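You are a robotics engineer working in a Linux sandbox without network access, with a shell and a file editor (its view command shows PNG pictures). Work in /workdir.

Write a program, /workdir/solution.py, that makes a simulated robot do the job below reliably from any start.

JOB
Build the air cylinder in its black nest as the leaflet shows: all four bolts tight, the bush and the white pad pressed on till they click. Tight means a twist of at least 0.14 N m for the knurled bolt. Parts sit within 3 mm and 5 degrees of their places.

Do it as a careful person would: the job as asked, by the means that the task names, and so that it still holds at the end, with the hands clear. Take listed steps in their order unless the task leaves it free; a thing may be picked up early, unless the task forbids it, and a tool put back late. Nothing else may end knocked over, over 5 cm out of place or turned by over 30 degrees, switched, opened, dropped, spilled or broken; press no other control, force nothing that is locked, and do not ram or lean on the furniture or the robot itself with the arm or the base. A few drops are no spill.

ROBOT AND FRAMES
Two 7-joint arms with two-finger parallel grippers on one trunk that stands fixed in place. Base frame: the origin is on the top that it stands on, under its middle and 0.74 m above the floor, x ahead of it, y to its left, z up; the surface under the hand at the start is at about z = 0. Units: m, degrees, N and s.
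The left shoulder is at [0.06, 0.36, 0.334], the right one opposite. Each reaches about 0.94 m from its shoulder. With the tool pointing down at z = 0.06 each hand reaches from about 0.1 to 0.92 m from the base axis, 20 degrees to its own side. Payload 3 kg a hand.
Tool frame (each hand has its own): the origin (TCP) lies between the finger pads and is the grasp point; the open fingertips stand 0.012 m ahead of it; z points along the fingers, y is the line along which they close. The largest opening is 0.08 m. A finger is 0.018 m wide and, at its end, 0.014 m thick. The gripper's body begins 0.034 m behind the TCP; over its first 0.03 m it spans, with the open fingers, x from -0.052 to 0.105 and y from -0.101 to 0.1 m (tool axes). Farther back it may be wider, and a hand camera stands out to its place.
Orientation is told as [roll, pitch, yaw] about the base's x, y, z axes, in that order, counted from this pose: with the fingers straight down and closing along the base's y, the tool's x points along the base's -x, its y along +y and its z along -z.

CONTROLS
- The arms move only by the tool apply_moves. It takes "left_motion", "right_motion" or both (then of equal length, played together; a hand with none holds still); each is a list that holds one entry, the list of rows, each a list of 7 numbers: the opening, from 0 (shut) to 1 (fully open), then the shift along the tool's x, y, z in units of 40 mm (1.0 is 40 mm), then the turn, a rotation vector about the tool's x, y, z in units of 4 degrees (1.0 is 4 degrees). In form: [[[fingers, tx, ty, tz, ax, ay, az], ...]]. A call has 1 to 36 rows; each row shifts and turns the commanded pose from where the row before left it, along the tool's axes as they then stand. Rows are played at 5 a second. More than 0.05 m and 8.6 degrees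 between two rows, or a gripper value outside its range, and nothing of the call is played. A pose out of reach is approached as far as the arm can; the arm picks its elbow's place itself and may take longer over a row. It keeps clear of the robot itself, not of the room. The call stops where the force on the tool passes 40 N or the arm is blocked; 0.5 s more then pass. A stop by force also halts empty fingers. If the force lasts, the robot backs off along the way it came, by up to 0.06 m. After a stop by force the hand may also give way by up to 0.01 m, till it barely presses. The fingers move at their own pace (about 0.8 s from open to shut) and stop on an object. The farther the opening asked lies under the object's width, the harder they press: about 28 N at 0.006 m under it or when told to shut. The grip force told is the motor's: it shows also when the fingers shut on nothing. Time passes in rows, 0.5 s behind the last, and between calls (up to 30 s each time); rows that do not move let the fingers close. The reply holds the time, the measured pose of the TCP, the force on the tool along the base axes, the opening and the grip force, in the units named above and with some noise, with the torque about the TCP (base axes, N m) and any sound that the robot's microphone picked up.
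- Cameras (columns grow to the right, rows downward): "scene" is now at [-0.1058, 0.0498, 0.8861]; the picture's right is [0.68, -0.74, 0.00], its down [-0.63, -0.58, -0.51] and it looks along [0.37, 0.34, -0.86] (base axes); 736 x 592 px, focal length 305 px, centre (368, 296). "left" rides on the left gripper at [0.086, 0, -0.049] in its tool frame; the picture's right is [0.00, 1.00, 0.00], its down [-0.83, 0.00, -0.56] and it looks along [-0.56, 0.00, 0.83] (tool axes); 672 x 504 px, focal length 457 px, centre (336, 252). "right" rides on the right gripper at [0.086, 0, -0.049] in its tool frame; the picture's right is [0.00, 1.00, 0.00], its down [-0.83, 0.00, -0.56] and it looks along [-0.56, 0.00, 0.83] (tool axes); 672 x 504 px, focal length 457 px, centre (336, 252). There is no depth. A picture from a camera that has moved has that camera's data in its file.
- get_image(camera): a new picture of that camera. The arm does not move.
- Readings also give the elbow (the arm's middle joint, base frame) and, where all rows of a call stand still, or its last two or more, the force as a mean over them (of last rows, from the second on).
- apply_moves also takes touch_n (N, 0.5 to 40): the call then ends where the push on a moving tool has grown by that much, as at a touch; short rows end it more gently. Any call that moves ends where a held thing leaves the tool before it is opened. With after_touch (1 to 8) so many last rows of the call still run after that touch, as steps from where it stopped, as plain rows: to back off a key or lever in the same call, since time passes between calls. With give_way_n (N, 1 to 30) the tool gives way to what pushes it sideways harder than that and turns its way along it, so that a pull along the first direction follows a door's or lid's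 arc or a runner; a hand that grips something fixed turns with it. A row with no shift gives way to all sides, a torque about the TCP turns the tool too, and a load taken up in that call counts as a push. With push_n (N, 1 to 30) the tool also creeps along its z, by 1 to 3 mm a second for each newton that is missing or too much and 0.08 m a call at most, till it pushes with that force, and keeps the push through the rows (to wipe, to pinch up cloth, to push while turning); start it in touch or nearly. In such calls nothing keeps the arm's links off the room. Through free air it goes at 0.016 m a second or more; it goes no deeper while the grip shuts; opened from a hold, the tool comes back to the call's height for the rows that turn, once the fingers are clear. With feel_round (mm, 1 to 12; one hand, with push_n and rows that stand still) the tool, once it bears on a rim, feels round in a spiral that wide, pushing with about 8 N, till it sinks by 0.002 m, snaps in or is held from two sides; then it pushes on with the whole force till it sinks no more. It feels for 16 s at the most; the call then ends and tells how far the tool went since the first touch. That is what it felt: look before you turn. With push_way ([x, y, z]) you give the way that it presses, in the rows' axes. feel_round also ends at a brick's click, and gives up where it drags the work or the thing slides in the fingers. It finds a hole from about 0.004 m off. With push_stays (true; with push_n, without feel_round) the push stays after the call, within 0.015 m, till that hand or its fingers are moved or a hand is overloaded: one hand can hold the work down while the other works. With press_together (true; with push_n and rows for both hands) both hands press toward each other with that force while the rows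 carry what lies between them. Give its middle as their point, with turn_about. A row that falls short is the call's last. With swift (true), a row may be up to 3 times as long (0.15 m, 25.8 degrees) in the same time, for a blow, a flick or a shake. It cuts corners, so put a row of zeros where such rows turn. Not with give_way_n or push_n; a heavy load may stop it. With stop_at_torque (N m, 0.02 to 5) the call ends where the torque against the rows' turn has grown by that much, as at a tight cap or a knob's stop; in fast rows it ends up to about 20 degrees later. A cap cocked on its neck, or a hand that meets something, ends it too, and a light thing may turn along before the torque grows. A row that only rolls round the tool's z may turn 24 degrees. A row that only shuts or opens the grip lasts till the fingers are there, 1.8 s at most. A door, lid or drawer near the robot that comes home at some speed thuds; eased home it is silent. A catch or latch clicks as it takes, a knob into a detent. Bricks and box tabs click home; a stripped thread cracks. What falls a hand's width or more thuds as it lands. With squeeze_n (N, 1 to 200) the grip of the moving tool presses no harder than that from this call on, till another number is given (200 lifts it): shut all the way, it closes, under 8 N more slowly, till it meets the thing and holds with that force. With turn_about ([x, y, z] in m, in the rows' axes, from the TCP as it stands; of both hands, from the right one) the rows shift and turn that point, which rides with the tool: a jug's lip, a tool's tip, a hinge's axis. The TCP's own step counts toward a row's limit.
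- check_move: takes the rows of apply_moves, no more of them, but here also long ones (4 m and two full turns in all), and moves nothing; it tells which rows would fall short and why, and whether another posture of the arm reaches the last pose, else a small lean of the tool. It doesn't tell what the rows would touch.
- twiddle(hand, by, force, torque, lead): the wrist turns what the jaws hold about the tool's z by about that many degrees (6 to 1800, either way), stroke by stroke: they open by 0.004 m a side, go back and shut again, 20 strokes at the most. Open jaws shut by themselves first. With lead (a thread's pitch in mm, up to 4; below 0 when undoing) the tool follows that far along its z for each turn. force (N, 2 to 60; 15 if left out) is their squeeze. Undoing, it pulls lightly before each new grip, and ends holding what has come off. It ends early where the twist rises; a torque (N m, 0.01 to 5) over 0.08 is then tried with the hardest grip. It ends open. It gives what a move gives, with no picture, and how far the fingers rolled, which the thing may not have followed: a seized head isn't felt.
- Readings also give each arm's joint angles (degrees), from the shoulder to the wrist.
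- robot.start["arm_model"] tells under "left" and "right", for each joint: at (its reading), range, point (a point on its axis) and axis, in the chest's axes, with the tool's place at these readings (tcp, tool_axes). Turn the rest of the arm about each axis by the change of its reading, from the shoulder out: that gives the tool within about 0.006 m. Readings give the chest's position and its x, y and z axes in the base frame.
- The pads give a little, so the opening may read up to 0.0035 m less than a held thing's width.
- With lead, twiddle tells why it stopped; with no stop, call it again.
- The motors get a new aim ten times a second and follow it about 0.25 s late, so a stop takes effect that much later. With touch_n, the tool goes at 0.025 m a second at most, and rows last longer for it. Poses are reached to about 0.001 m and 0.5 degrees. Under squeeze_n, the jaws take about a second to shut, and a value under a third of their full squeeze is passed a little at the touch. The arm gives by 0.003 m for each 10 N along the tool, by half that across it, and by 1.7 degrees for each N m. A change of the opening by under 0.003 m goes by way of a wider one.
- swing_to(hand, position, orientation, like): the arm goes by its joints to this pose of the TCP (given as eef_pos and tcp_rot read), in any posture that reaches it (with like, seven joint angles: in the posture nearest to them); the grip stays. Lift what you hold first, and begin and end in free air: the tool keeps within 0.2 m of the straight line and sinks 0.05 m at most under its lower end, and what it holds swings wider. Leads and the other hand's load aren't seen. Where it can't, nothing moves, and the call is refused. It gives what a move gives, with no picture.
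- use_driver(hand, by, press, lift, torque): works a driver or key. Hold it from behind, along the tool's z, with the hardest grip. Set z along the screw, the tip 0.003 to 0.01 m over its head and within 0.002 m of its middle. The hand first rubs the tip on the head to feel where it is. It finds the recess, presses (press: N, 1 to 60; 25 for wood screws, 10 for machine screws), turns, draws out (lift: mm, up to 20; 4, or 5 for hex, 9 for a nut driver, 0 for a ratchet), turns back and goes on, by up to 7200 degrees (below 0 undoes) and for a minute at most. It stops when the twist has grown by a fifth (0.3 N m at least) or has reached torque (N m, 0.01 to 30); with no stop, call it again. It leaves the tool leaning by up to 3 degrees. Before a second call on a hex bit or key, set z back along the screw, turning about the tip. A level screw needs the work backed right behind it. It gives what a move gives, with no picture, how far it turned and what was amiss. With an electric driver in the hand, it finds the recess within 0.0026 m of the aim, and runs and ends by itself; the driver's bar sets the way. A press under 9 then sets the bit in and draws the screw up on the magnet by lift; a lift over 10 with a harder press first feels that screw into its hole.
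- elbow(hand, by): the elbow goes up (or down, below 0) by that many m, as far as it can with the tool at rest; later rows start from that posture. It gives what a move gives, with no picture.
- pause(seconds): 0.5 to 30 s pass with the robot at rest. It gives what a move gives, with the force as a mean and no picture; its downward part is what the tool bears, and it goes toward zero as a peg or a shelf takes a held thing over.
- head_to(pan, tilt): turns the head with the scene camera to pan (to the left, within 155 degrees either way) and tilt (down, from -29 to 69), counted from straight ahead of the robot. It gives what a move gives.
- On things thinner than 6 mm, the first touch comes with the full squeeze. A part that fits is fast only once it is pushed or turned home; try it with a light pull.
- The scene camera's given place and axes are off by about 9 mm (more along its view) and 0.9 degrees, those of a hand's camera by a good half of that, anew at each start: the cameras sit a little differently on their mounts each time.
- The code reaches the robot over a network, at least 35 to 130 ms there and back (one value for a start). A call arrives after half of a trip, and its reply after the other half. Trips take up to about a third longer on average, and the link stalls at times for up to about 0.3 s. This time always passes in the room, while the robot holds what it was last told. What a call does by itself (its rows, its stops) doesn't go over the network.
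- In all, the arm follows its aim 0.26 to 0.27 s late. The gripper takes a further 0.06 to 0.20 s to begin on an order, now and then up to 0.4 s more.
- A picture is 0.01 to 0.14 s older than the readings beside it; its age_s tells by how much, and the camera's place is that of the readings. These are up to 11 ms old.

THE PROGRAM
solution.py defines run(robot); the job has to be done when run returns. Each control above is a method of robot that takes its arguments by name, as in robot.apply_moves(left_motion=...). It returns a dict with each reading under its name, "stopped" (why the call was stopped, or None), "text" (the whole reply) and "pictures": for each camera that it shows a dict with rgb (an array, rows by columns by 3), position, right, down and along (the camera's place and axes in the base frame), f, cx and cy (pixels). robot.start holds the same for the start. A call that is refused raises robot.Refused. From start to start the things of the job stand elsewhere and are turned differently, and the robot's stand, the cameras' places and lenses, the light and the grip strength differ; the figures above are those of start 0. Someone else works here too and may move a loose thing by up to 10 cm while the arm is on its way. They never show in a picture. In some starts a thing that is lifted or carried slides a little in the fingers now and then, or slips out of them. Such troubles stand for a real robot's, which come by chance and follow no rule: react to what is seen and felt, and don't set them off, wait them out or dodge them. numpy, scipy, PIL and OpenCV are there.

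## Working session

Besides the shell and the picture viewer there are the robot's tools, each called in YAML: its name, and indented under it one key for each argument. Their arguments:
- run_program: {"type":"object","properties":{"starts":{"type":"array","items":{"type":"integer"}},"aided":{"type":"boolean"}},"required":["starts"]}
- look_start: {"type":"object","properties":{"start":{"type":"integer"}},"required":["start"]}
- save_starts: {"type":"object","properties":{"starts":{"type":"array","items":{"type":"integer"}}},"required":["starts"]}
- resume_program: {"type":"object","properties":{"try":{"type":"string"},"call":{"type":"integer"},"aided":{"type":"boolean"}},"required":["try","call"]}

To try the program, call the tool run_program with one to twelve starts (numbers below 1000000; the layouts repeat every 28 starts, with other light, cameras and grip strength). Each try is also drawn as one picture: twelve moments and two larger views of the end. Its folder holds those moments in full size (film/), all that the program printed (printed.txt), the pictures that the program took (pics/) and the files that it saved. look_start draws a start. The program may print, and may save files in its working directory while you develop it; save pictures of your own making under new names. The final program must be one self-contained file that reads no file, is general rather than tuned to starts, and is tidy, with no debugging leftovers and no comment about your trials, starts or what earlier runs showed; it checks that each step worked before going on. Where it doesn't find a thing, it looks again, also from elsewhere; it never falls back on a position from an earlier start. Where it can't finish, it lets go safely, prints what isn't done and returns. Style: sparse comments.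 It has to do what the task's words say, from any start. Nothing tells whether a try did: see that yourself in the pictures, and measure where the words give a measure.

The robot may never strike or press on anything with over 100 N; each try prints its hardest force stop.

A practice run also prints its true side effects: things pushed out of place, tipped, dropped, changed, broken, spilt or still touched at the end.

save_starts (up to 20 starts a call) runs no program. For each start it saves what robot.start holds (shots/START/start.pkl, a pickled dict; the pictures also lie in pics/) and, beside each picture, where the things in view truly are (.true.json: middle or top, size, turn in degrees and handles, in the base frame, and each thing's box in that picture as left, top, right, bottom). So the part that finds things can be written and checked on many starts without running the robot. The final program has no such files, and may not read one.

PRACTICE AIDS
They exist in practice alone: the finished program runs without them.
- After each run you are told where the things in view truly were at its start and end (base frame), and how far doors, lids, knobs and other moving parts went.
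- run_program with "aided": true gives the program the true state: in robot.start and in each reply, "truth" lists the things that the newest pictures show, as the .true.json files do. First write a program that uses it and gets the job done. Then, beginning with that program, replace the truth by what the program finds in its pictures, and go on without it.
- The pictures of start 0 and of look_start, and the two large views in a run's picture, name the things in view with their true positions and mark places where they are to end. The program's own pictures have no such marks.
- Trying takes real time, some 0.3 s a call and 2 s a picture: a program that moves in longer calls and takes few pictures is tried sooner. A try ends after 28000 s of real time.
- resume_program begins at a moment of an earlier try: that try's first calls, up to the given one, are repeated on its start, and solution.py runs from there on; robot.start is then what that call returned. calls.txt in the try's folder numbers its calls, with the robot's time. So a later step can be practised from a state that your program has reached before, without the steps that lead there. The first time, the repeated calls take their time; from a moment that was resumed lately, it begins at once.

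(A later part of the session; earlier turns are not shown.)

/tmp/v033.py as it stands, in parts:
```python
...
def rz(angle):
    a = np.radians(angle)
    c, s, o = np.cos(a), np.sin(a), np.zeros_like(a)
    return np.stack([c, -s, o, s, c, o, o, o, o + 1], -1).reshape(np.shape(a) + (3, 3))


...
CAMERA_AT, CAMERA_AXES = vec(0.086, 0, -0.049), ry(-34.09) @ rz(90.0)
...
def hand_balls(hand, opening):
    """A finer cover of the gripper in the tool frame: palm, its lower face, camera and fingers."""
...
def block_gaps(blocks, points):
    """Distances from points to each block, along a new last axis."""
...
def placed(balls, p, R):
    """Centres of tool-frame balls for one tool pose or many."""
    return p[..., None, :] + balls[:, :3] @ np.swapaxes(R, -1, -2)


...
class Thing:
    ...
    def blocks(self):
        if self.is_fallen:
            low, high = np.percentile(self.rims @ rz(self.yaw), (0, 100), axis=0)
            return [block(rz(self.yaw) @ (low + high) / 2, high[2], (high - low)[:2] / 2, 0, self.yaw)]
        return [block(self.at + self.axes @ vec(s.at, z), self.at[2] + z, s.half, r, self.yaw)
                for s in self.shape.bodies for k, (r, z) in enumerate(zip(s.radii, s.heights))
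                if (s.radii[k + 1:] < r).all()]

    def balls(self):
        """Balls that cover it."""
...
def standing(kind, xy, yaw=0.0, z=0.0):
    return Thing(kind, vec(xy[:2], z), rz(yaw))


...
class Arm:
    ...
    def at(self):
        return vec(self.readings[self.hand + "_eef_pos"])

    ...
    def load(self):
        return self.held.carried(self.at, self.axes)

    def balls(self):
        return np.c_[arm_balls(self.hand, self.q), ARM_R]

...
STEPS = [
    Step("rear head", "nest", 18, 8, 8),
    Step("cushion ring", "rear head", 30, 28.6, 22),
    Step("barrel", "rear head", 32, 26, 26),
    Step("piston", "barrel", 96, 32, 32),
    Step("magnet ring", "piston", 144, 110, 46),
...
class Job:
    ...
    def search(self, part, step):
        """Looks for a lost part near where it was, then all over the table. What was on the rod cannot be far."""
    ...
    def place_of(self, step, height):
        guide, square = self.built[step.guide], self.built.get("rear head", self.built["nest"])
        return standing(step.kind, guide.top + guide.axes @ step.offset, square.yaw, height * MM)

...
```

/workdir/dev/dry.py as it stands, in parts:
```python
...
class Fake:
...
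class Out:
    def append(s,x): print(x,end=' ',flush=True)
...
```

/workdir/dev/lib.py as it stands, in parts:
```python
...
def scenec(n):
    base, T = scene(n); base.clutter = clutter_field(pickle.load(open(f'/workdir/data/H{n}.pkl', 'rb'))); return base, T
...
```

```bash
cd /workdir; cat > /tmp/sg.py <<'E'
import re,sys
T=open(f'runs/{sys.argv[1]}/log.txt').read(); k=0
for m in re.finditer(r'>> (run_down|tighten) (bolt \d)(.*?)(?=\n>> |\n====|\Z)',T,re.S):
    if re.search(sys.argv[2],m[1]+' '+m[2]):
        print(m[1],m[2]); S=[l for l in m[3].split('\n') if 'stop_at_torque' in l or 'touch_n' in l]
        if len(S)>9: S=S[:4]+S[-5:]
        for l in S: print(re.sub(r"'turn_about.*'stop_at_torque':|stopped in|\(right hand\).*|\(left hand\).*| d\[.*?\]",'',l)[:200])
E
python /tmp/sg.py 028_start198 'run_down bolt [34]|tighten bolt 4'; python /tmp/sg.py 031_start272 'bolt 4|run_down bolt 3';python /tmp/sg.py 031_start274 'bolt 4'; sed -n 1,60p src/10_kin.py | grep -n -A8 "^PALM"; grep -n -E '"piston"|"bolt"' src/30_shapes.py; grep -n -A22 "def blocks" src/30_shapes.py | head -50
```

```text
run_down bolt 3
  696 1027s apply r 'touch_n': 5.0 o23 r[0. 0. 0.] -> [355.8 438.  144.1] [ -0.1 -35.9 124.7] F[0.9 1.3 0.1] T[ 2. -1. -1.] w22.2 q[ 61  66   9  49  30  51 -78]  
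  698 1038s apply r  0.1 o0 r[47.   0.  64.7] -> [347.5 437.8 143.8] [  0.1 -36.1  53.5] F[-0.6  0.4  2. ] T[5. 9. 1.] w17.0 q[ 89  60 -25  72  17  18  14]  
  701 1050s apply r  0.1 o0 r[47.   0.  64.7] -> [348.  437.9 144.3] [  0.3 -36.1  53.8] F[-1.6  1.9  3. ] T[3. 4. 0.] w17.0 q[ 87  59 -22  73  13  17  16]  
  704 1064s apply r  0.1 o0 r[47.   0.  64.7] -> [347.4 437.5 145. ] [  0.1 -36.1  53.9] F[-1.3  0.8  2.8] T[0. 7. 3.] w16.6 q[ 85  58 -20  73   8  17  18]  
  710 1090s apply r  0.1 o0 r[47.   0.  64.7] -> [348.1 437.8 143.7] [  0.4 -35.9  53.6] F[-2.4  2.7  1.9] T[ 5.  6. -2.] w16.9 q[ 82  58 -16  73   1  17  23]  
  713 1104s apply r  0.1 o0 r[47.   0.  64.7] -> [348.  437.3 144. ] [  0.4 -36.1  53.2] F[-2.9  2.   2. ] T[ 8. 16. -1.] w16.7 q[ 80  57 -13  73  -5  17  27]  
  716 1117s apply r  0.1 o0 r[47.   0.  64.7] -> [347.6 437.7 144.4] [  0.3 -36.2  53.7] F[-1.5  2.5  3.4] T[11. -4.  5.] w16.3 q[ 81  57 -15  73  -2  17  25]  
  719 1131s apply r  0.1 o0 r[47.   0.  64.7] -> [348.3 437.2 144.4] [  0.4 -36.2  53.6] F[-1.   1.6  1.9] T[ 2. -6.  2.] w16.7 q[ 80  57 -14  73  -4  17  26]  row 26 
  723 1141s apply r  0.1 o0 r[47.   0.  64.7] -> [355.6 438.6 143.8] [ -0.2 -35.9 133.4] F[ 1.3  1.4 -1. ] T[-11.   6.  -1.] w16.5 q[ 52  80  42  31  -7  62 -74]  row 12 
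run_down bolt 4
  745 1177s apply l 'touch_n': 5.0 o23 r[ 0. -0.  0.] -> [312.5 485.5 145.1] [  0.  -30.  164.6] F[-1.  -0.4 -0.2] T[3. 2. 0.] w23.0 q[  59  -48  -82  156  -56   85 -168]  
  747 1183s apply l  0.1 o0 r[20.   0.  34.6] -> [312.1 483.9 144.8] [ -0.2 -30.  144.7] F[0.9 0.1 1.4] T[ 3.  0. -2.] w16.9 q[  59  -49  -79  159  -64   86 -181]  
  750 1191s apply l  0.1 o0 r[20.   0.  34.6] -> [312.3 483.2 144.9] [  0.  -30.  144.6] F[ 2.6 -1.9  2.6] T[2. 0. 3.] w16.6 q[  60  -50  -79  159  -64   86 -181]  
  753 1198s apply l  0.1 o0 r[20.   0.  34.6] -> [312.  483.4 143.8] [  0.1 -30.1 144.6] F[ 1.4 -1.7  0.4] T[-2.  1.  3.] w16.8 q[  60  -50  -79  159  -64   87 -180]  
  786 1280s apply l  0.1 o0 r[20.   0.  34.6] -> [311.6 482.9 143.9] [  0.2 -30.1 144.7] F[-0.9  1.6  0.3] T[ 8.  2. -6.] w16.8 q[  61  -54  -80  159  -66   90 -179]  
  789 1288s apply l  0.1 o0 r[20.   0.  34.6] -> [311.9 483.5 143.7] [  0.3 -29.9 144.5] F[-1.   1.7  0.1] T[ 4.  2. -3.] w16.7 q[  61  -55  -80  159  -67   91 -179]  
  792 1295s apply l  0.1 o0 r[20.   0.  34.6] -> [312.2 482.9 143.5] [  0.1 -30.1 144.7] F[0.1 0.  0.1] T[-11.  -3.  -1.] w16.7 q[  61  -55  -81  159  -67   91 -178]  
  795 1303s apply l  0.1 o0 r[20.   0.  34.6] -> [311.2 482.5 144.1] [  0.  -30.  144.6] F[0.  2.5 0.4] T[-1.  6.  0.] w16.9 q[  61  -56  -80  159  -67   92 -178]  
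  798 1307s apply l  0.1 o0 r[20.   0.  34.6] -> [312.3 482.6 143.6] [  0. -30. 145.] F[ 0.7  1.9 -0.1] T[-4.  0.  2.] w17.1 q[  61  -56  -81  159  -67   92 -178]  row 2 
tighten bolt 4
  870 1418s apply l 'touch_n': 5.0 o23 r[ 0. -0.  0.] -> [312.8 485.2 141. ] [ -0.2 -30.1 164.9] F[-0.5 -0.1  0. ] T[1. 2. 2.] w22.9 q[  60  -48  -83  155  -57   84 -168]  
  872 1425s apply l  0.21 o0 r[20.   0.  34.6] -> [311.9 485.  141.4] [  0.  -30.1 151.9] F[-0.5 -1.2 -0.2] T[ 2. -2. -4.] w16.7 q[  60  -49  -81  158  -62   86 -176]  row 14 
tighten bolt 4
  930 1513s apply l 'touch_n': 5.0 o23 r[-0.  0. -0.] -> [312.2 484.9 140.6] [ -0.1 -30.1 164.8] F[ 0.4 -0.4  0.8] T[0. 0. 1.] w22.5 q[  60  -48  -83  156  -57   84 -168]  
  932 1517s apply l  0.18 o0 r[20.   0.  34.6] -> [311.5 486.2 141.5] [ -0.1 -30.  175.6] F[-0.3  0.6 -0.1] T[ 0. -2. -6.] w17.0 q[  59  -48  -84  154  -53   84 -161]  row 5 
run_down bolt 3
  886 1374s apply r 'touch_n': 5.0 o23 r[ 0. -0.  0.] -> [352.9 441.4 142.9] [  0.  -36.1 125.2] F[ 0.5  0.  -0.9] T[-2. -2. -1.] w23.0 q[ 50  71  33  48   3  49 -69]  
  888 1384s apply r  0.1 o0 r[47.   0.  64.7] -> [347.7 439.  143.7] [ -0.1 -36.   53.2] F[-0.1 -2.5  2.3] T[8. 3. 4.] w16.8 q[ 84  58 -19  72   4  18  22]  
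  891 1397s apply r  0.1 o0 r[47.   0.  64.7] -> [347.6 439.1 142.1] [ -0.1 -36.1  53.3] F[1.2 0.7 0. ] T[ 5. 15. -4.] w17.3 q[ 82  58 -17  72  -1  18  25]  
  894 1410s apply r  0.1 o0 r[47.   0.  64.7] -> [348.8 439.2 142.3] [  0.3 -36.1  52.9] F[0.4 0.8 0.4] T[-3. 13.  3.] w17.1 q[ 82  58 -16  72  -2  17  25]  
  927 1511s apply r  0.1 o0 r[47.   0.  64.7] -> [347.8 439.7 142.8] [ -0.2 -36.1  53.1] F[1.1 0.9 0.5] T[-5.  2. -4.] w17.1 q[ 82  58 -16  72  -2  18  26]  
  930 1517s apply r  0.1 o0 r[47.   0.  64.7] -> [348.2 439.4 143.8] [  0.1 -35.9  53.1] F[1.6 2.4 0.5] T[1. 7. 0.] w17.3 q[ 80  58 -14  72  -5  18  28]  
  933 1522s apply r  0.1 o0 r[47.   0.  64.7] -> [347.4 438.6 143.3] [  0.2 -36.1  53.1] F[-0.6 -2.6  1.7] T[-1.  3. -1.] w16.8 q[ 82  58 -16  72  -2  17  26]  
  936 1528s apply r  0.1 o0 r[47.   0.  64.7] -> [347.3 438.5 143. ] [  0.  -36.   53.3] F[-0.6 -2.6  1.8] T[ 2. -1.  6.] w16.8 q[ 81  57 -14  72  -4  18  27]  
  939 1533s apply r  0.1 o0 r[47.   0.  64.7] -> [353.9 439.6 143. ] [ -0.3 -35.8 132.4] F[ 1.4  1.4 -0.3] T[-6. -6. -6.] w17.0 q[ 50  79  43  36  -8  59 -73]  row 1 
run_down bolt 4
  967 1576s apply l 'touch_n': 5.0 o23 r[-0. -0. -0.] -> [308.7 486.7 143.5] [  0.    0.1 -44.8] F[-0.3  0.1 -0.4] T[ 1. -1.  0.] w22.6 q[ -86  -75   82  170   80   77 -121]  
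  969 1584s apply l  0.1 o0 r[  0.   0. 100.] -> [308.4 486.7 143.4] [  0.    0.1 -94.9] F[-0.4 -0.6  0.2] T[ 0.  1. -3.] w17.2 q[ -86  -72   82  171   79   74 -171]  
  972 1595s apply l  0.1 o0 r[  0.   0. 100.] -> [308.2 486.7 142.3] [  0.3   0.  -94.9] F[-0.5 -0.5 -0.2] T[ 3. -4. -1.] w17.2 q[ -86  -72   82  171   79   74 -172]  
  975 1605s apply l  0.1 o0 r[  0.   0. 100.] -> [308.9 487.1 143. ] [ -0.1   0.1 -95.3] F[-2.2  2.6  0. ] T[1. 1. 2.] w17.1 q[ -86  -73   82  170   79   74 -172]  
  984 1635s apply l  0.1 o0 r[  0.   0. 100.] -> [308.4 487.  142.9] [  0.1   0.1 -95. ] F[0.5 0.1 0.4] T[ 3.  1. -4.] w17.0 q[ -86  -73   82  171   80   75 -172]  
  987 1640s apply l  0.1 o0 r[  0.   0. 100.] -> [308.4 486.9 142.7] [  0.2   0.1 -95.2] F[ 0.   0.4 -0.9] T[ 2. -1. -1.] w16.9 q[ -86  -73   82  171   80   75 -172]  
  990 1644s apply l  0.1 o0 r[  0.   0. 100.] -> [308.5 486.4 143.5] [  0.1  -0.1 -95. ] F[ 0.1 -1.4  0.8] T[ 4. -2.  0.] w17.5 q[ -86  -73   82  171   79   75 -172]  
  993 1649s apply l  0.1 o0 r[  0.   0. 100.] -> [308.2 486.4 143. ] [  0.1   0.1 -94.9] F[ 0.  -0.1 -0.1] T[-5. -1. -1.] w17.0 q[ -86  -74   82  171   80   75 -171]  
  996 1654s apply l  0.1 o0 r[  0.   0. 100.] -> [307.9 486.8 143.3] [  0.    0.  -61.6] F[-1.1 -0.5 -0.3] T[-1.  4. -7.] w17.4 q[ -87  -76   83  170   80   77 -138]  row 4 
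tighten bolt 4
  1120 1873s apply l 'touch_n': 5.0 o23 r[-0.  0. -0.] -> [311.7 485.6 140.7] [ -0.1 -29.8 165.2] F[-0.1 -0.1 -0.3] T[-1. -1. -3.] w22.4 q[  60  -48  -83  156  -57   84 -168]  
  1122 1881s apply l  0.21 o0 r[20.   0.  34.6] -> [310.9 485.4 140.6] [  0.1 -30.1 146.1] F[ 0.6 -0.7  0. ] T[-4.  6. -3.] w17.2 q[  60  -49  -80  159  -64   86 -180]  row 16 
tighten bolt 4
  1200 2004s apply l 'touch_n': 5.0 o23 r[ 0.  0. -0.] -> [311.4 486.4 141.1] [ -0.1 -30.  165.3] F[-0.6  0.   0.3] T[-1. -5.  2.] w22.5 q[  60  -48  -83  156  -57   85 -168]  
  1202 2010s apply l  0.18 o0 r[20.   0.  34.6] -> [310.9 486.3 140.6] [  0.  -29.9 170. ] F[-0.2  1.  -1.1] T[-10.   7.  -7.] w17.1 q[  59  -48  -84  155  -55   84 -165]  row 7 
tighten bolt 4
  1280 2134s apply l 'touch_n': 5.0 o23 r[ 0. -0.  0.] -> [311.6 486.6 141. ] [  0.2 -30.  165. ] F[0.  0.1 0.6] T[-1.  3.  3.] w23.3 q[  60  -48  -83  155  -57   85 -168]  
  1282 2139s apply l  0.18 o0 r[20.   0.  34.6] -> [311.3 486.1 141.1] [ -0.1 -30.  167. ] F[-0.2 -0.6  0.1] T[ 2.  1. -4.] w17.0 q[  60  -48  -83  155  -56   84 -167]  row 8 
tighten bolt 4
  1357 2252s apply l 'touch_n': 5.0 o23 r[0. 0. 0.] -> [310.7 485.7 141.5] [  0.2 -30.2 165. ] F[-0.6 -0.3  0. ] T[2. 0. 0.] w23.0 q[  60  -48  -83  156  -57   85 -168]  
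  1359 2259s apply l  0.18 o0 r[20.   0.  34.6] -> [311.1 485.3 141.3] [  0.  -29.9 145.4] F[0.4 1.3 0.3] T[-4. -5. 12.] w17.1 q[  59  -50  -80  159  -65   86 -180]  
  1362 2266s apply l  0.17 o0 r[20.   0.  34.6] -> [311.6 486.2 141.8] [ -0.1 -29.9 165.3] F[ 0.1 -0.3  0. ] T[-2. -3. -5.] w16.9 q[  60  -48  -83  156  -57   85 -168]  row 9 
run_down bolt 4
  881 1495s apply l 'touch_n': 5.0 o23 r[ 0. -0. -0.] -> [308.5 486.9 143. ] [ -0.1  -0.2 -45.1] F[-0.5 -0.6 -0.1] T[ 0.  3. -2.] w23.2 q[ -87  -74   82  170   80   76 -122]  
  883 1503s apply l  0.1 o0 r[  0.   0. 100.] -> [307.3 487.1 142. ] [  0.4   0.1 -95.5] F[ 1.9  1.7 -0.3] T[ -2. -10.   0.] w16.8 q[ -86  -71   82  171   79   73 -172]  
  886 1514s apply l  0.1 o0 r[  0.   0. 100.] -> [308.8 487.2 143.1] [  0.   -0.1 -95.6] F[-0.3  0.1  3.4] T[ 2.  2. -5.] w16.7 q[ -86  -72   82  170   78   73 -172]  
  889 1524s apply l  0.1 o0 r[  0.   0. 100.] -> [308.6 486.8 142.9] [  0.    0.1 -95.3] F[-1.  -0.4  0. ] T[2. 2. 4.] w16.9 q[ -86  -72   82  171   79   73 -172]  
  898 1556s apply l  0.1 o0 r[  0.   0. 100.] -> [308.6 487.  144.1] [  0.   -0.1 -95.4] F[-3.2 -2.8  3.5] T[-5.  4.  2.] w16.7 q[ -86  -72   81  170   78   74 -172]  
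  901 1562s apply l  0.1 o0 r[  0.   0. 100.] -> [308.4 486.9 143.8] [  0.   -0.1 -95.1] F[-0.7 -1.7 -0.1] T[-1.  1. -4.] w16.5 q[ -86  -74   82  170   79   75 -172]  
  904 1567s apply l  0.1 o0 r[  0.   0. 100.] -> [308.6 486.9 143. ] [  0.   -0.1 -95.1] F[-2.2 -1.7  0.4] T[3. 2. 0.] w17.0 q[ -86  -74   82  170   80   76 -172]  
  907 1572s apply l  0.1 o0 r[  0.   0. 100.] -> [308.6 486.6 143.1] [  0.   -0.2 -95.3] F[-1.6 -2.7 -0.1] T[-7.  4.  0.] w16.7 q[ -86  -74   82  170   80   76 -172]  
  910 1576s apply l  0.1 o0 r[  0.   0. 100.] -> [308.4 486.6 143.7] [  0.2  -0.1 -55.8] F[ 0.  -0.4 -0.4] T[-1.  2.  9.] w16.8 q[ -86  -77   83  171   81   78 -133]  row 4 
tighten bolt 4
  1021 1755s apply l 'touch_n': 5.0 o23 r[-0. -0.  0.] -> [311.4 486.6 142.8] [ -0.1 -30.1 165.2] F[ 0.4 -0.6 -0.6] T[ 1.  1. -2.] w22.4 q[  59  -46  -82  156  -56   83 -169]  
  1023 1761s apply l  0.21 o0 r[20.   0.  34.6] -> [310.4 485.7 141.4] [  0.  -29.9 145.1] F[0.8 1.1 1.1] T[2. 1. 6.] w16.5 q[  58  -47  -79  160  -64   84 -181]  
  1026 1769s apply l  0.21 o0 r[20.   0.  34.6] -> [310.2 486.4 141.3] [  0.1 -30.  161.9] F[-0.7 -1.5  0.2] T[ 2. -1. -7.] w16.7 q[  59  -46  -82  156  -56   83 -171]  row 10 
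tighten bolt 4
  1101 1890s apply l 'touch_n': 5.0 o23 r[ 0. -0.  0.] -> [310.9 485.1 141.3] [  0. -30. 165.] F[-0.4 -0.5  0.5] T[2. 0. 0.] w22.4 q[  60  -48  -83  156  -57   85 -168]  
  1103 1893s apply l  0.18 o0 r[20.   0.  34.6] -> [310.6 486.8 141.3] [   0.   -29.8 -176.2] F[-0.4 -0.8  0.2] T[ 3.  4. -6.] w16.6 q[  57  -48  -85  154  -51   82 -156]  row 3 
tighten bolt 4
  1178 2010s apply l 'touch_n': 5.0 o23 r[-0. -0.  0.] -> [311.8 487.1 140.9] [  0. -30. 165.] F[-0.1  0.5  0.5] T[-3. -1.  0.] w22.3 q[  60  -48  -83  156  -57   84 -168]  
  1180 2013s apply l  0.18 o0 r[20.   0.  34.6] -> [312.2 487.2 140.9] [   0.   -29.8 -177.4] F[-1.8 -1.4  0. ] T[-5.  7.  7.] w16.7 q[  58  -48  -85  154  -51   82 -157]  row 3 
tighten bolt 4
  1255 2134s apply l 'touch_n': 5.0 o23 r[0. 0. 0.] -> [310.1 488.4 141.2] [  0.  -30.  164.9] F[-0.9  0.7  0.2] T[-4. -1.  1.] w23.0 q[  59  -48  -83  156  -57   85 -168]  
  1257 2137s apply l  0.18 o0 r[20.   0.  34.6] -> [310.9 487.4 141.1] [   0.1  -29.7 -176.7] F[ 1.  -2.7  0.5] T[ 1. -3. -5.] w17.0 q[  58  -48  -85  154  -51   82 -157]  row 3 
28:PALM = MM * np.array(
29-    [[0, y, -66, 32] for y in np.linspace(-72, 72, 7)] + [[0, y, -92, 32] for y in np.linspace(-70, 70, 5)]
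30-    + [[0, -60, -125, 30], [-27, 0, -60, 26], [60, 0, -105, 18], [85, 0, -88, 18], [92, 0, -62, 27]])
31-
32-
33-def link_frames(hand, q):
34-    """Origins and axes of links 0 to 6 and of the tool, for one posture or many."""
35-    t = np.moveaxis(np.asarray(q, float) * SENSE[hand], -1, 0)
36-    axes = [rz(0 * t[0])]
84:    "piston": Shape([solid((13.6, 0), (15.5, 1.9), (15.5, 5.5), (15.5, 8.7), (15.5, 13.5), (5, 13.6), (5, 110.6),
94:    "bolt": Shape([solid((2.2, 0), (2.9, 0.8), (2.9, 22), (2.9, 94), (5.75, 94), (5.75, 107), (8.85, 107.2),
106:LYING_TILT = dict.fromkeys(SHAPES, 90.0) | {"piston": 96.0, "bush": 71.0, "bolt": 86.8}
181:    def blocks(self):
182-        if self.is_fallen:
183-            low, high = np.percentile(self.rims @ rz(self.yaw), (0, 100), axis=0)
184-            return [block(rz(self.yaw) @ (low + high) / 2, high[2], (high - low)[:2] / 2, 0, self.yaw)]
185-        return [block(self.at + self.axes @ vec(s.at, z), self.at[2] + z, s.half, r, self.yaw)
186-                for s in self.shape.bodies for k, (r, z) in enumerate(zip(s.radii, s.heights))
187-                if (s.radii[k + 1:] < r).all()]
188-
189-    def balls(self):
190-        """Balls that cover it."""
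191-        body = self.shape.bodies[0]
192-        if self.shape.is_square:
193-            points, radii = self.shape.rims[::3, :3], 5 * MM
194-        else:
195-            heights = np.linspace(0, self.shape.height, int(self.shape.height / 0.012) + 2)
196-            rings = np.interp(heights, body.heights, body.radii)[:, None, None] * rz(np.arange(0, 360, 45))[:, 0]
197-            points, radii = (rings + heights[:, None, None] * UP).reshape(-1, 3), 2 * MM
198-        return np.c_[self.at + points @ self.axes.T, np.full(len(points), radii)]
199-
200-    def clashes(self, others):
201-        return any(self.shape.holds(self.local(other.rims), 3.5 * MM).any() for other in others)
202-
203-    def carried(self, at, axes):
--
227:def blocks_of(things):
228-    return [block for thing in things for block in thing.blocks()]
229-
230-
231-def standing(kind, xy, yaw=0.0, z=0.0):
232-    return Thing(kind, vec(xy[:2], z), rz(yaw))
233-
234-
235-def resting(kind, xy, yaw, tilt, floor=0.0):
236-    """Tipped over toward that yaw, with its middle over a place."""
237-    thing = Thing(kind, np.zeros(3), rz(yaw) @ ry(tilt))
238-    return replace(thing, at=vec(xy[:2] - thing.middle[:2], floor - thing.floor))
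239-
240-
```

```bash
cd /workdir; python - <<'E'
import cv2,numpy as np
fs=['034_start279/pics/984_right','034_start280/pics/885_right','034_start280/pics/993_left','034_start282/pics/826_right','034_start282/pics/936_left','034_start282/pics/983_right']
ims=[cv2.resize(np.uint8(255*(cv2.imread(f'runs/{f}.png')[::-1,::-1]/255)**.6),(504,378)) for f in fs]
cv2.imwrite('/tmp/a.png',np.vstack([np.hstack(ims[:3]),np.hstack(ims[3:])]))
E
for s in 279 280 282; do python - $s <<'E'
import sys
L=[l.split() for l in open(f'/workdir/runs/034_start{sys.argv[1]}/calls.txt')]
t=[float(l[1]) for l in L]
i0={'279':827,'280':824,'282':767}[sys.argv[1]]
print([round(t[i]-t[i-1],1) for i in range(i0,i0+20)])
E
done
```

```text
[1.6, 2.2, 1.4, 7.4, 1.2, 1.9, 1.0, 8.0, 1.2, 1.9, 6.9, 1.2, 1.8, 1.0, 7.3, 1.2, 1.9, 1.2, 4.3, 2.0]
[1.6, 2.1, 1.0, 8.7, 1.4, 1.7, 1.2, 9.3, 1.1, 1.8, 1.1, 7.0, 1.2, 1.7, 1.2, 3.6, 1.3, 1.0, 1.3, 1.2]
[1.6, 2.3, 1.1, 5.5, 1.0, 1.8, 1.0, 10.5, 1.4, 1.9, 1.1, 5.6, 1.0, 1.8, 1.2, 4.4, 1.1, 1.9, 1.1, 1.1]
```

View /tmp/a.png

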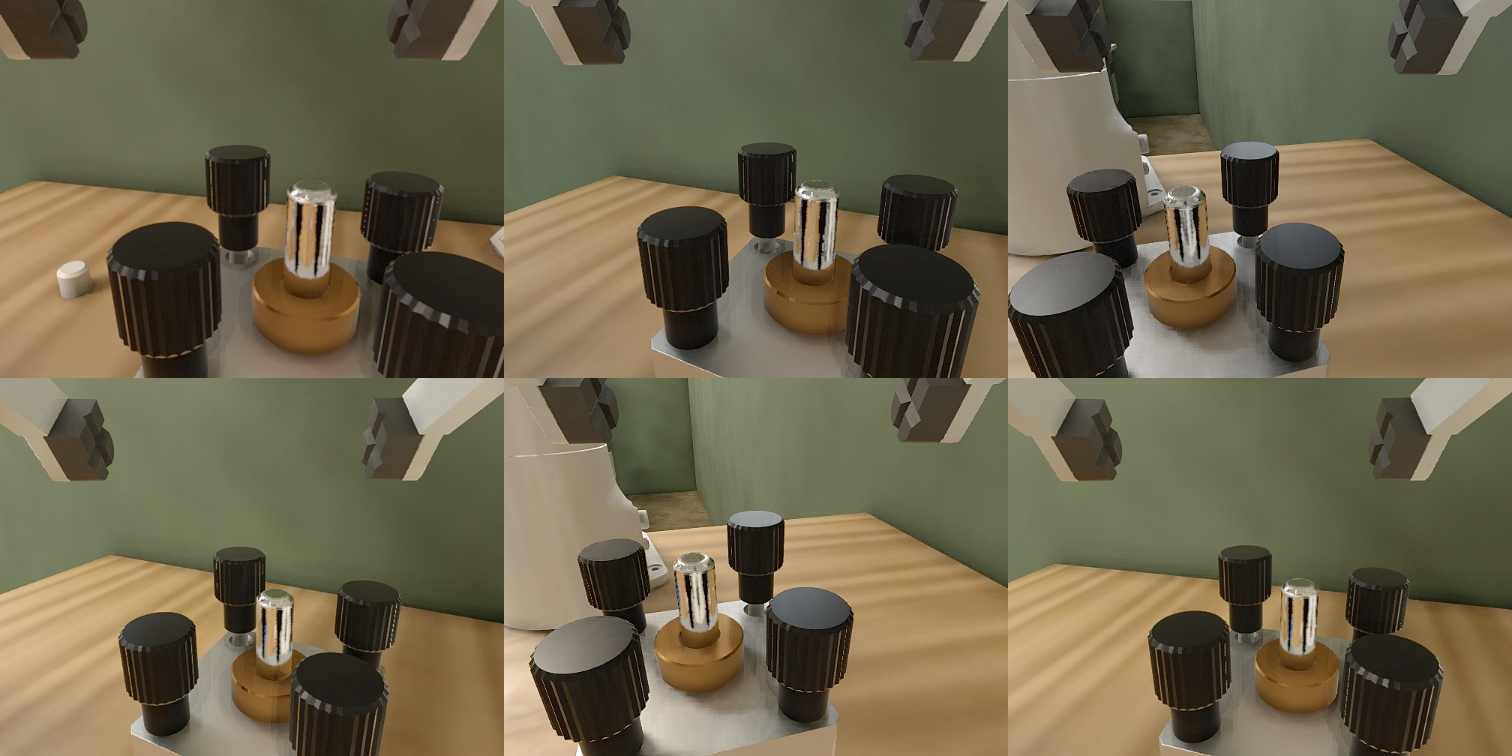

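```bash
cd /workdir; cat > /tmp/tg.py <<'E'
exec(open('/workdir/dev/dry.py').read().split('for n in map')[0])
import json
base,T=scenec(0); f=Fake(); job=Job(f); job.base=base; job.built={'nest':standing('nest',(.33,.465),0)}
for step in STEPS[:12]: job.built[step.name]=job.place_of(step,step.seat if step.kind!='bolt' else 18)
def show(f,z,sweep,name):
    j=json.load(open(f'/workdir/runs/{f}.json')); C=np.array([j['right'],j['down'],j['along']]).T; R=C@CAMERA_AXES.T; at=j['position']-R@CAMERA_AT; h=f.split('_')[-1]
    b=job.built[name]; print(f,'hover',at*1e3,'pitch',np.degrees(np.arccos(-R[2,2])).round()); at[2]=z; balls=hand_balls(h,.0226)
    for a in np.linspace(sweep,-sweep,5):
        c=placed(balls,b.at+rz(a)@(at-b.at),rz(a)@R); o=[]
        for k,t in job.built.items():
            if t is b: continue
            g=block_gaps(t.blocks(),c).min(-1)-balls[:,3]
            if g.min()<.016: o.append(f'{k} {g.min()*1e3:.1f} {(balls[g.argmin()]*1e3).round()}')
        print('   ',a,*o)
show('034_start279/pics/886_right',.144,20,'bolt 4')
show('034_start279/pics/984_right',.141,20,'bolt 4')
show('034_start282/pics/936_left',.141,20,'bolt 4')
show('034_start279/pics/819_right',.144,20,'bolt 3')
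show('034_start279/pics/972_right',.141,20,'bolt 3')
show('030_start252/pics/776_right',.144,40,'bolt 3')
show('034_start279/pics/960_right',.141,20,'bolt 2')
show('034_start279/pics/683_left',.144,40,'bolt 1')
show('034_start279/pics/936_left',.141,20,'bolt 1')
E
OMP_NUM_THREADS=1 python /tmp/tg.py; for s in 279; do python - $s <<'E'
import sys
L=[l.split() for l in open(f'/workdir/runs/034_start{sys.argv[1]}/calls.txt')]
t=[float(l[1]) for l in L]
for i0 in (876,899,911,923,946,969,981,992,1015,1038,1050,1061,1084,1107,1120,1145,1180): print(i0,[round(t[i]-t[i-1],1) for i in range(i0,i0+30) if all(L[j][3]=='apply_moves' for j in range(i0,i+1))])
E
done
```

```text
034_start279/pics/886_right hover [311.46 482.47 184.19] pitch 36.0
    20.0 piston 12.9 [  7.  14. -14.   3.] bolt 1 6.7 [  7. -27.  -6.   3.] bolt 2 7.5 [ 7. 27. -6.  3.]
    10.0 piston 10.4 [  7. -14. -14.   3.] bolt 1 3.9 [  7. -27.  -6.   3.] bolt 2 11.4 [ 7. 27. -6.  3.]
    0.0 piston 7.6 [  7. -14. -14.   3.] bush 14.0 [  7. -14.   9.   3.] bolt 1 3.1 [  7. -27.  -6.   3.] bolt 2 14.6 [  7.  14. -14.   3.]
    -10.0 piston 4.8 [  7. -14.  -6.   3.] bush 12.2 [  7. -14.   9.   3.] bolt 1 4.6 [  7. -27.  -6.   3.]
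    -20.0 piston 2.9 [  7. -14.  -6.   3.] bush 10.6 [  7. -22.   9.   3.] bolt 1 6.3 [  0. -24.   2.   3.]
034_start279/pics/984_right hover [308.92 484.18 181.61] pitch 36.0
    20.0 piston 9.8 [  7. -14. -14.   3.] front head 14.9 [  7. -14.   9.   3.] bolt 1 4.3 [  7. -27.  -6.   3.] bolt 2 12.4 [  7.  31. -14.   3.]
    10.0 piston 7.0 [  7. -14. -14.   3.] front head 14.9 [  7. -14.   9.   3.] bush 14.0 [  7. -14.   9.   3.] bolt 1 2.7 [  7. -27.  -6.   3.] bolt 2 14.5 [  7.  14. -14.   3.]
    0.0 piston 5.0 [  7. -14. -14.   3.] front head 14.9 [  7. -14.   9.   3.] bush 11.9 [  7. -14.   9.   3.] bolt 1 3.4 [  7. -27.  -6.   3.] bolt 2 15.8 [ 20.  11. -39.   5.]
    -10.0 piston 4.2 [  7. -14. -14.   3.] front head 14.9 [  7. -14.   9.   3.] bush 9.7 [  7. -22.   9.   3.] bolt 1 6.3 [  7. -27.  -6.   3.] bolt 2 15.8 [ 20.  11. -39.   5.] bolt 3 15.8 [ 20. -43. -39.   5.]
    -20.0 piston 0.8 [  7. -27.  -6.   3.] front head 14.9 [  7. -14.   9.   3.] bush 7.2 [  7. -22.   9.   3.] bolt 1 7.6 [  0. -24.   2.   3.] bolt 2 15.8 [ 20.   0. -39.   5.] bolt 3 15.8 [ 20. -43. -39.   5.]
034_start282/pics/936_left hover [311.22 485.31 181.54] pitch 30.0
    20.0 piston 1.2 [ 7. 27. -6.  3.] front head 15.0 [ 7. 14.  9.  3.] bush 6.6 [ 7. 22.  9.  3.] bolt 2 6.9 [-7. 24.  2.  3.]
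    10.0 piston 4.7 [ 7. 14. -6.  3.] front head 15.0 [ 7. 14.  9.  3.] bush 8.9 [ 7. 22.  9.  3.] bolt 2 6.0 [ 7. 27. -6.  3.]
    0.0 piston 6.2 [  7.  14. -14.   3.] front head 15.0 [ 7. 14.  9.  3.] bush 10.8 [ 7. 14.  9.  3.] bolt 2 3.3 [ 7. 27. -6.  3.]
    -10.0 piston 8.3 [  7.  14. -14.   3.] front head 15.0 [ 7. 14.  9.  3.] bush 12.9 [ 7. 14.  9.  3.] bolt 1 15.3 [  7. -14. -14.   3.] bolt 2 2.7 [ 7. 27. -6.  3.]
    -20.0 piston 11.2 [  7.  14. -14.   3.] front head 15.0 [ 7. 14.  9.  3.] bush 15.1 [ 7. 14.  9.  3.] bolt 1 12.3 [  7. -27.  -6.   3.] bolt 2 4.3 [ 7. 27. -6.  3.]
034_start279/pics/819_right hover [353.31 440.12 184.88] pitch 24.0
    20.0 bolt 1 14.2 [ -7. -22.   9.   3.] bolt 2 13.9 [-7. 22.  9.  3.]
    10.0 bolt 2 11.0 [-7. 22.  9.  3.]
    0.0 piston 14.9 [-7. 14.  9.  3.] bolt 2 9.0 [-7. 22.  9.  3.]
    -10.0 piston 12.4 [-7. 14.  9.  3.] bolt 2 8.4 [-7. 22.  9.  3.]
    -20.0 piston 9.4 [-7. 22.  9.  3.] bush 15.2 [-7. 22.  9.  3.] bolt 2 8.4 [ 0. 24.  2.  3.]
034_start279/pics/972_right hover [352.09 441.91 181.07] pitch 24.0
    20.0 front head 15.9 [  7. -14.   9.   3.] bolt 1 12.4 [ -7. -22.   9.   3.] bolt 2 11.7 [-7. 22.  9.  3.]
    10.0 piston 15.6 [-7. 14.  9.  3.] front head 15.5 [ 7. 14.  9.  3.] bush 15.6 [-7. 14.  9.  3.] bolt 1 15.9 [ -7. -22.   9.   3.] bolt 2 9.0 [-7. 22.  9.  3.]
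    0.0 piston 12.8 [-7. 14.  9.  3.] front head 15.2 [ 7. 14.  9.  3.] bush 14.0 [-7. 14.  9.  3.] bolt 2 7.5 [-7. 22.  9.  3.]
    -10.0 piston 10.2 [-7. 14.  9.  3.] front head 15.1 [ 7. 14.  9.  3.] bush 12.7 [-7. 14.  9.  3.] bolt 2 6.7 [-7. 24.  2.  3.]
    -20.0 piston 7.3 [-7. 22.  9.  3.] front head 15.1 [ 7. 14.  9.  3.] bush 11.8 [-7. 22.  9.  3.] bolt 2 7.0 [ 0. 24.  2.  3.]
030_start252/pics/776_right hover [354.15 438.51 183.46] pitch 36.0
    40.0 piston 13.4 [ -7. -14.   9.   3.] bolt 1 9.1 [ -7. -22.   9.   3.]
    20.0 bolt 1 12.1 [ -7. -22.   9.   3.]
    0.0 bolt 2 11.5 [-7. 22.  9.  3.]
    -20.0 piston 13.4 [-7. 14.  9.  3.] bolt 2 7.8 [-7. 22.  9.  3.]
    -40.0 piston 6.7 [-7. 22.  9.  3.] bush 14.6 [ 0. 22.  9.  3.] bolt 2 6.6 [ 0. 24.  2.  3.]
034_start279/pics/960_right hover [307.97 441.87 180.43] pitch 18.0
    20.0 piston 4.6 [ -7. -22.   9.   3.] front head 15.4 [  7. -22.   9.   3.] bush 10.3 [ -7. -22.   9.   3.] bolt 3 6.9 [  7. -27.  -6.   3.]
    10.0 piston 8.6 [ -7. -22.   9.   3.] front head 15.4 [  7. -22.   9.   3.] bush 11.1 [ -7. -22.   9.   3.] bolt 3 6.9 [ -7. -24.   2.   3.]
    0.0 piston 11.3 [ -7. -14.   9.   3.] front head 15.5 [  7. -14.   9.   3.] bush 12.3 [ -7. -14.   9.   3.] bolt 3 6.7 [ -7. -24.   2.   3.]
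    -10.0 piston 13.9 [ -7. -14.   9.   3.] front head 15.7 [  7. -14.   9.   3.] bush 13.8 [ -7. -14.   9.   3.] bolt 3 8.2 [ -7. -24.   2.   3.]
    -20.0 bush 15.6 [ -7. -14.   9.   3.] bolt 3 10.1 [ -7. -22.   9.   3.] bolt 4 15.9 [-7. 22.  9.  3.]
034_start279/pics/683_left hover [353.8  489.67 185.44] pitch 24.0
    40.0 piston 10.2 [ 7. 22.  9.  3.] bush 15.5 [ 7. 22.  9.  3.] bolt 4 7.7 [ 7. 24.  2.  3.]
    20.0 piston 15.5 [ 7. 14.  9.  3.] bolt 4 8.5 [ 7. 22.  9.  3.]
    0.0 bolt 3 14.1 [  7. -22.   9.   3.] bolt 4 14.2 [ 7. 22.  9.  3.]
    -20.0 piston 14.9 [  7. -14.   9.   3.] bolt 3 9.4 [  7. -22.   9.   3.]
    -40.0 piston 9.4 [  7. -22.   9.   3.] bush 15.1 [  7. -22.   9.   3.] bolt 3 8.8 [  0. -24.   2.   3.]
034_start279/pics/936_left hover [353.65 487.13 180.77] pitch 18.0
    20.0 bolt 3 12.8 [  7. -22.   9.   3.] bolt 4 13.5 [ 7. 22.  9.  3.]
    10.0 bush 15.7 [  7. -14.   9.   3.] bolt 3 9.9 [  7. -22.   9.   3.]
    0.0 piston 14.0 [  7. -14.   9.   3.] front head 15.8 [ -7. -14.   9.   3.] bush 13.9 [  7. -14.   9.   3.] bolt 3 7.9 [  7. -24.   2.   3.]
    -10.0 piston 11.4 [  7. -14.   9.   3.] front head 15.5 [ -7. -14.   9.   3.] bush 12.4 [  7. -14.   9.   3.] bolt 3 6.5 [  7. -24.   2.   3.]
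    -20.0 piston 8.5 [  7. -22.   9.   3.] front head 15.4 [ -7. -14.   9.   3.] bush 11.2 [  7. -22.   9.   3.] bolt 3 6.7 [  7. -24.   2.   3.]
876 [1.6, 2.3, 2.0, 1.8, 1.6, 1.2, 1.0, 4.2]
899 [1.8, 2.2, 2.4, 0.9, 1.5, 1.4, 1.1, 3.0]
911 [1.7, 2.2, 1.0, 1.2, 1.2, 0.8, 1.2, 4.5]
923 [1.6, 2.2, 1.2, 3.3, 1.6, 1.2, 1.2, 2.6]
946 [1.6, 2.2, 2.0, 1.7, 1.2, 1.2, 1.2, 4.7]
969 [1.7, 2.2, 2.2, 0.9, 1.4, 1.4, 1.0, 3.1]
981 [1.6, 2.2, 1.0, 1.2, 1.2, 0.8, 1.2, 4.3]
992 [1.6, 2.2, 1.0, 3.4, 1.2, 1.7, 1.2, 2.5]
1015 [1.6, 2.2, 2.0, 1.0, 1.4, 1.4, 1.2, 3.6]
1038 [1.7, 2.2, 2.0, 1.0, 1.1, 1.7, 1.1, 2.8]
1050 [1.7, 2.2, 1.2, 1.0, 1.5, 1.0, 1.0, 4.0]
1061 [1.6, 2.2, 1.2, 3.5, 1.4, 1.6, 1.2, 2.2]
1084 [1.6, 2.2, 2.0, 1.0, 1.2, 1.4, 1.0, 4.1]
1107 [1.6, 2.2, 2.0, 1.0, 1.2, 1.4, 1.0, 3.0]
1120 [1.6, 2.2, 1.0, 1.2, 1.4, 0.9, 1.3, 3.9]
1145 [1.7, 2.2, 2.0, 3.8, 1.6, 2.1, 3.8, 1.4, 2.0, 3.8, 1.6, 2.0, 3.8, 1.6, 2.4, 3.8, 1.8, 1.2, 4.8]
1180 [1.6, 2.2, 1.0, 3.4, 1.2, 1.6, 1.2, 1.4]
```

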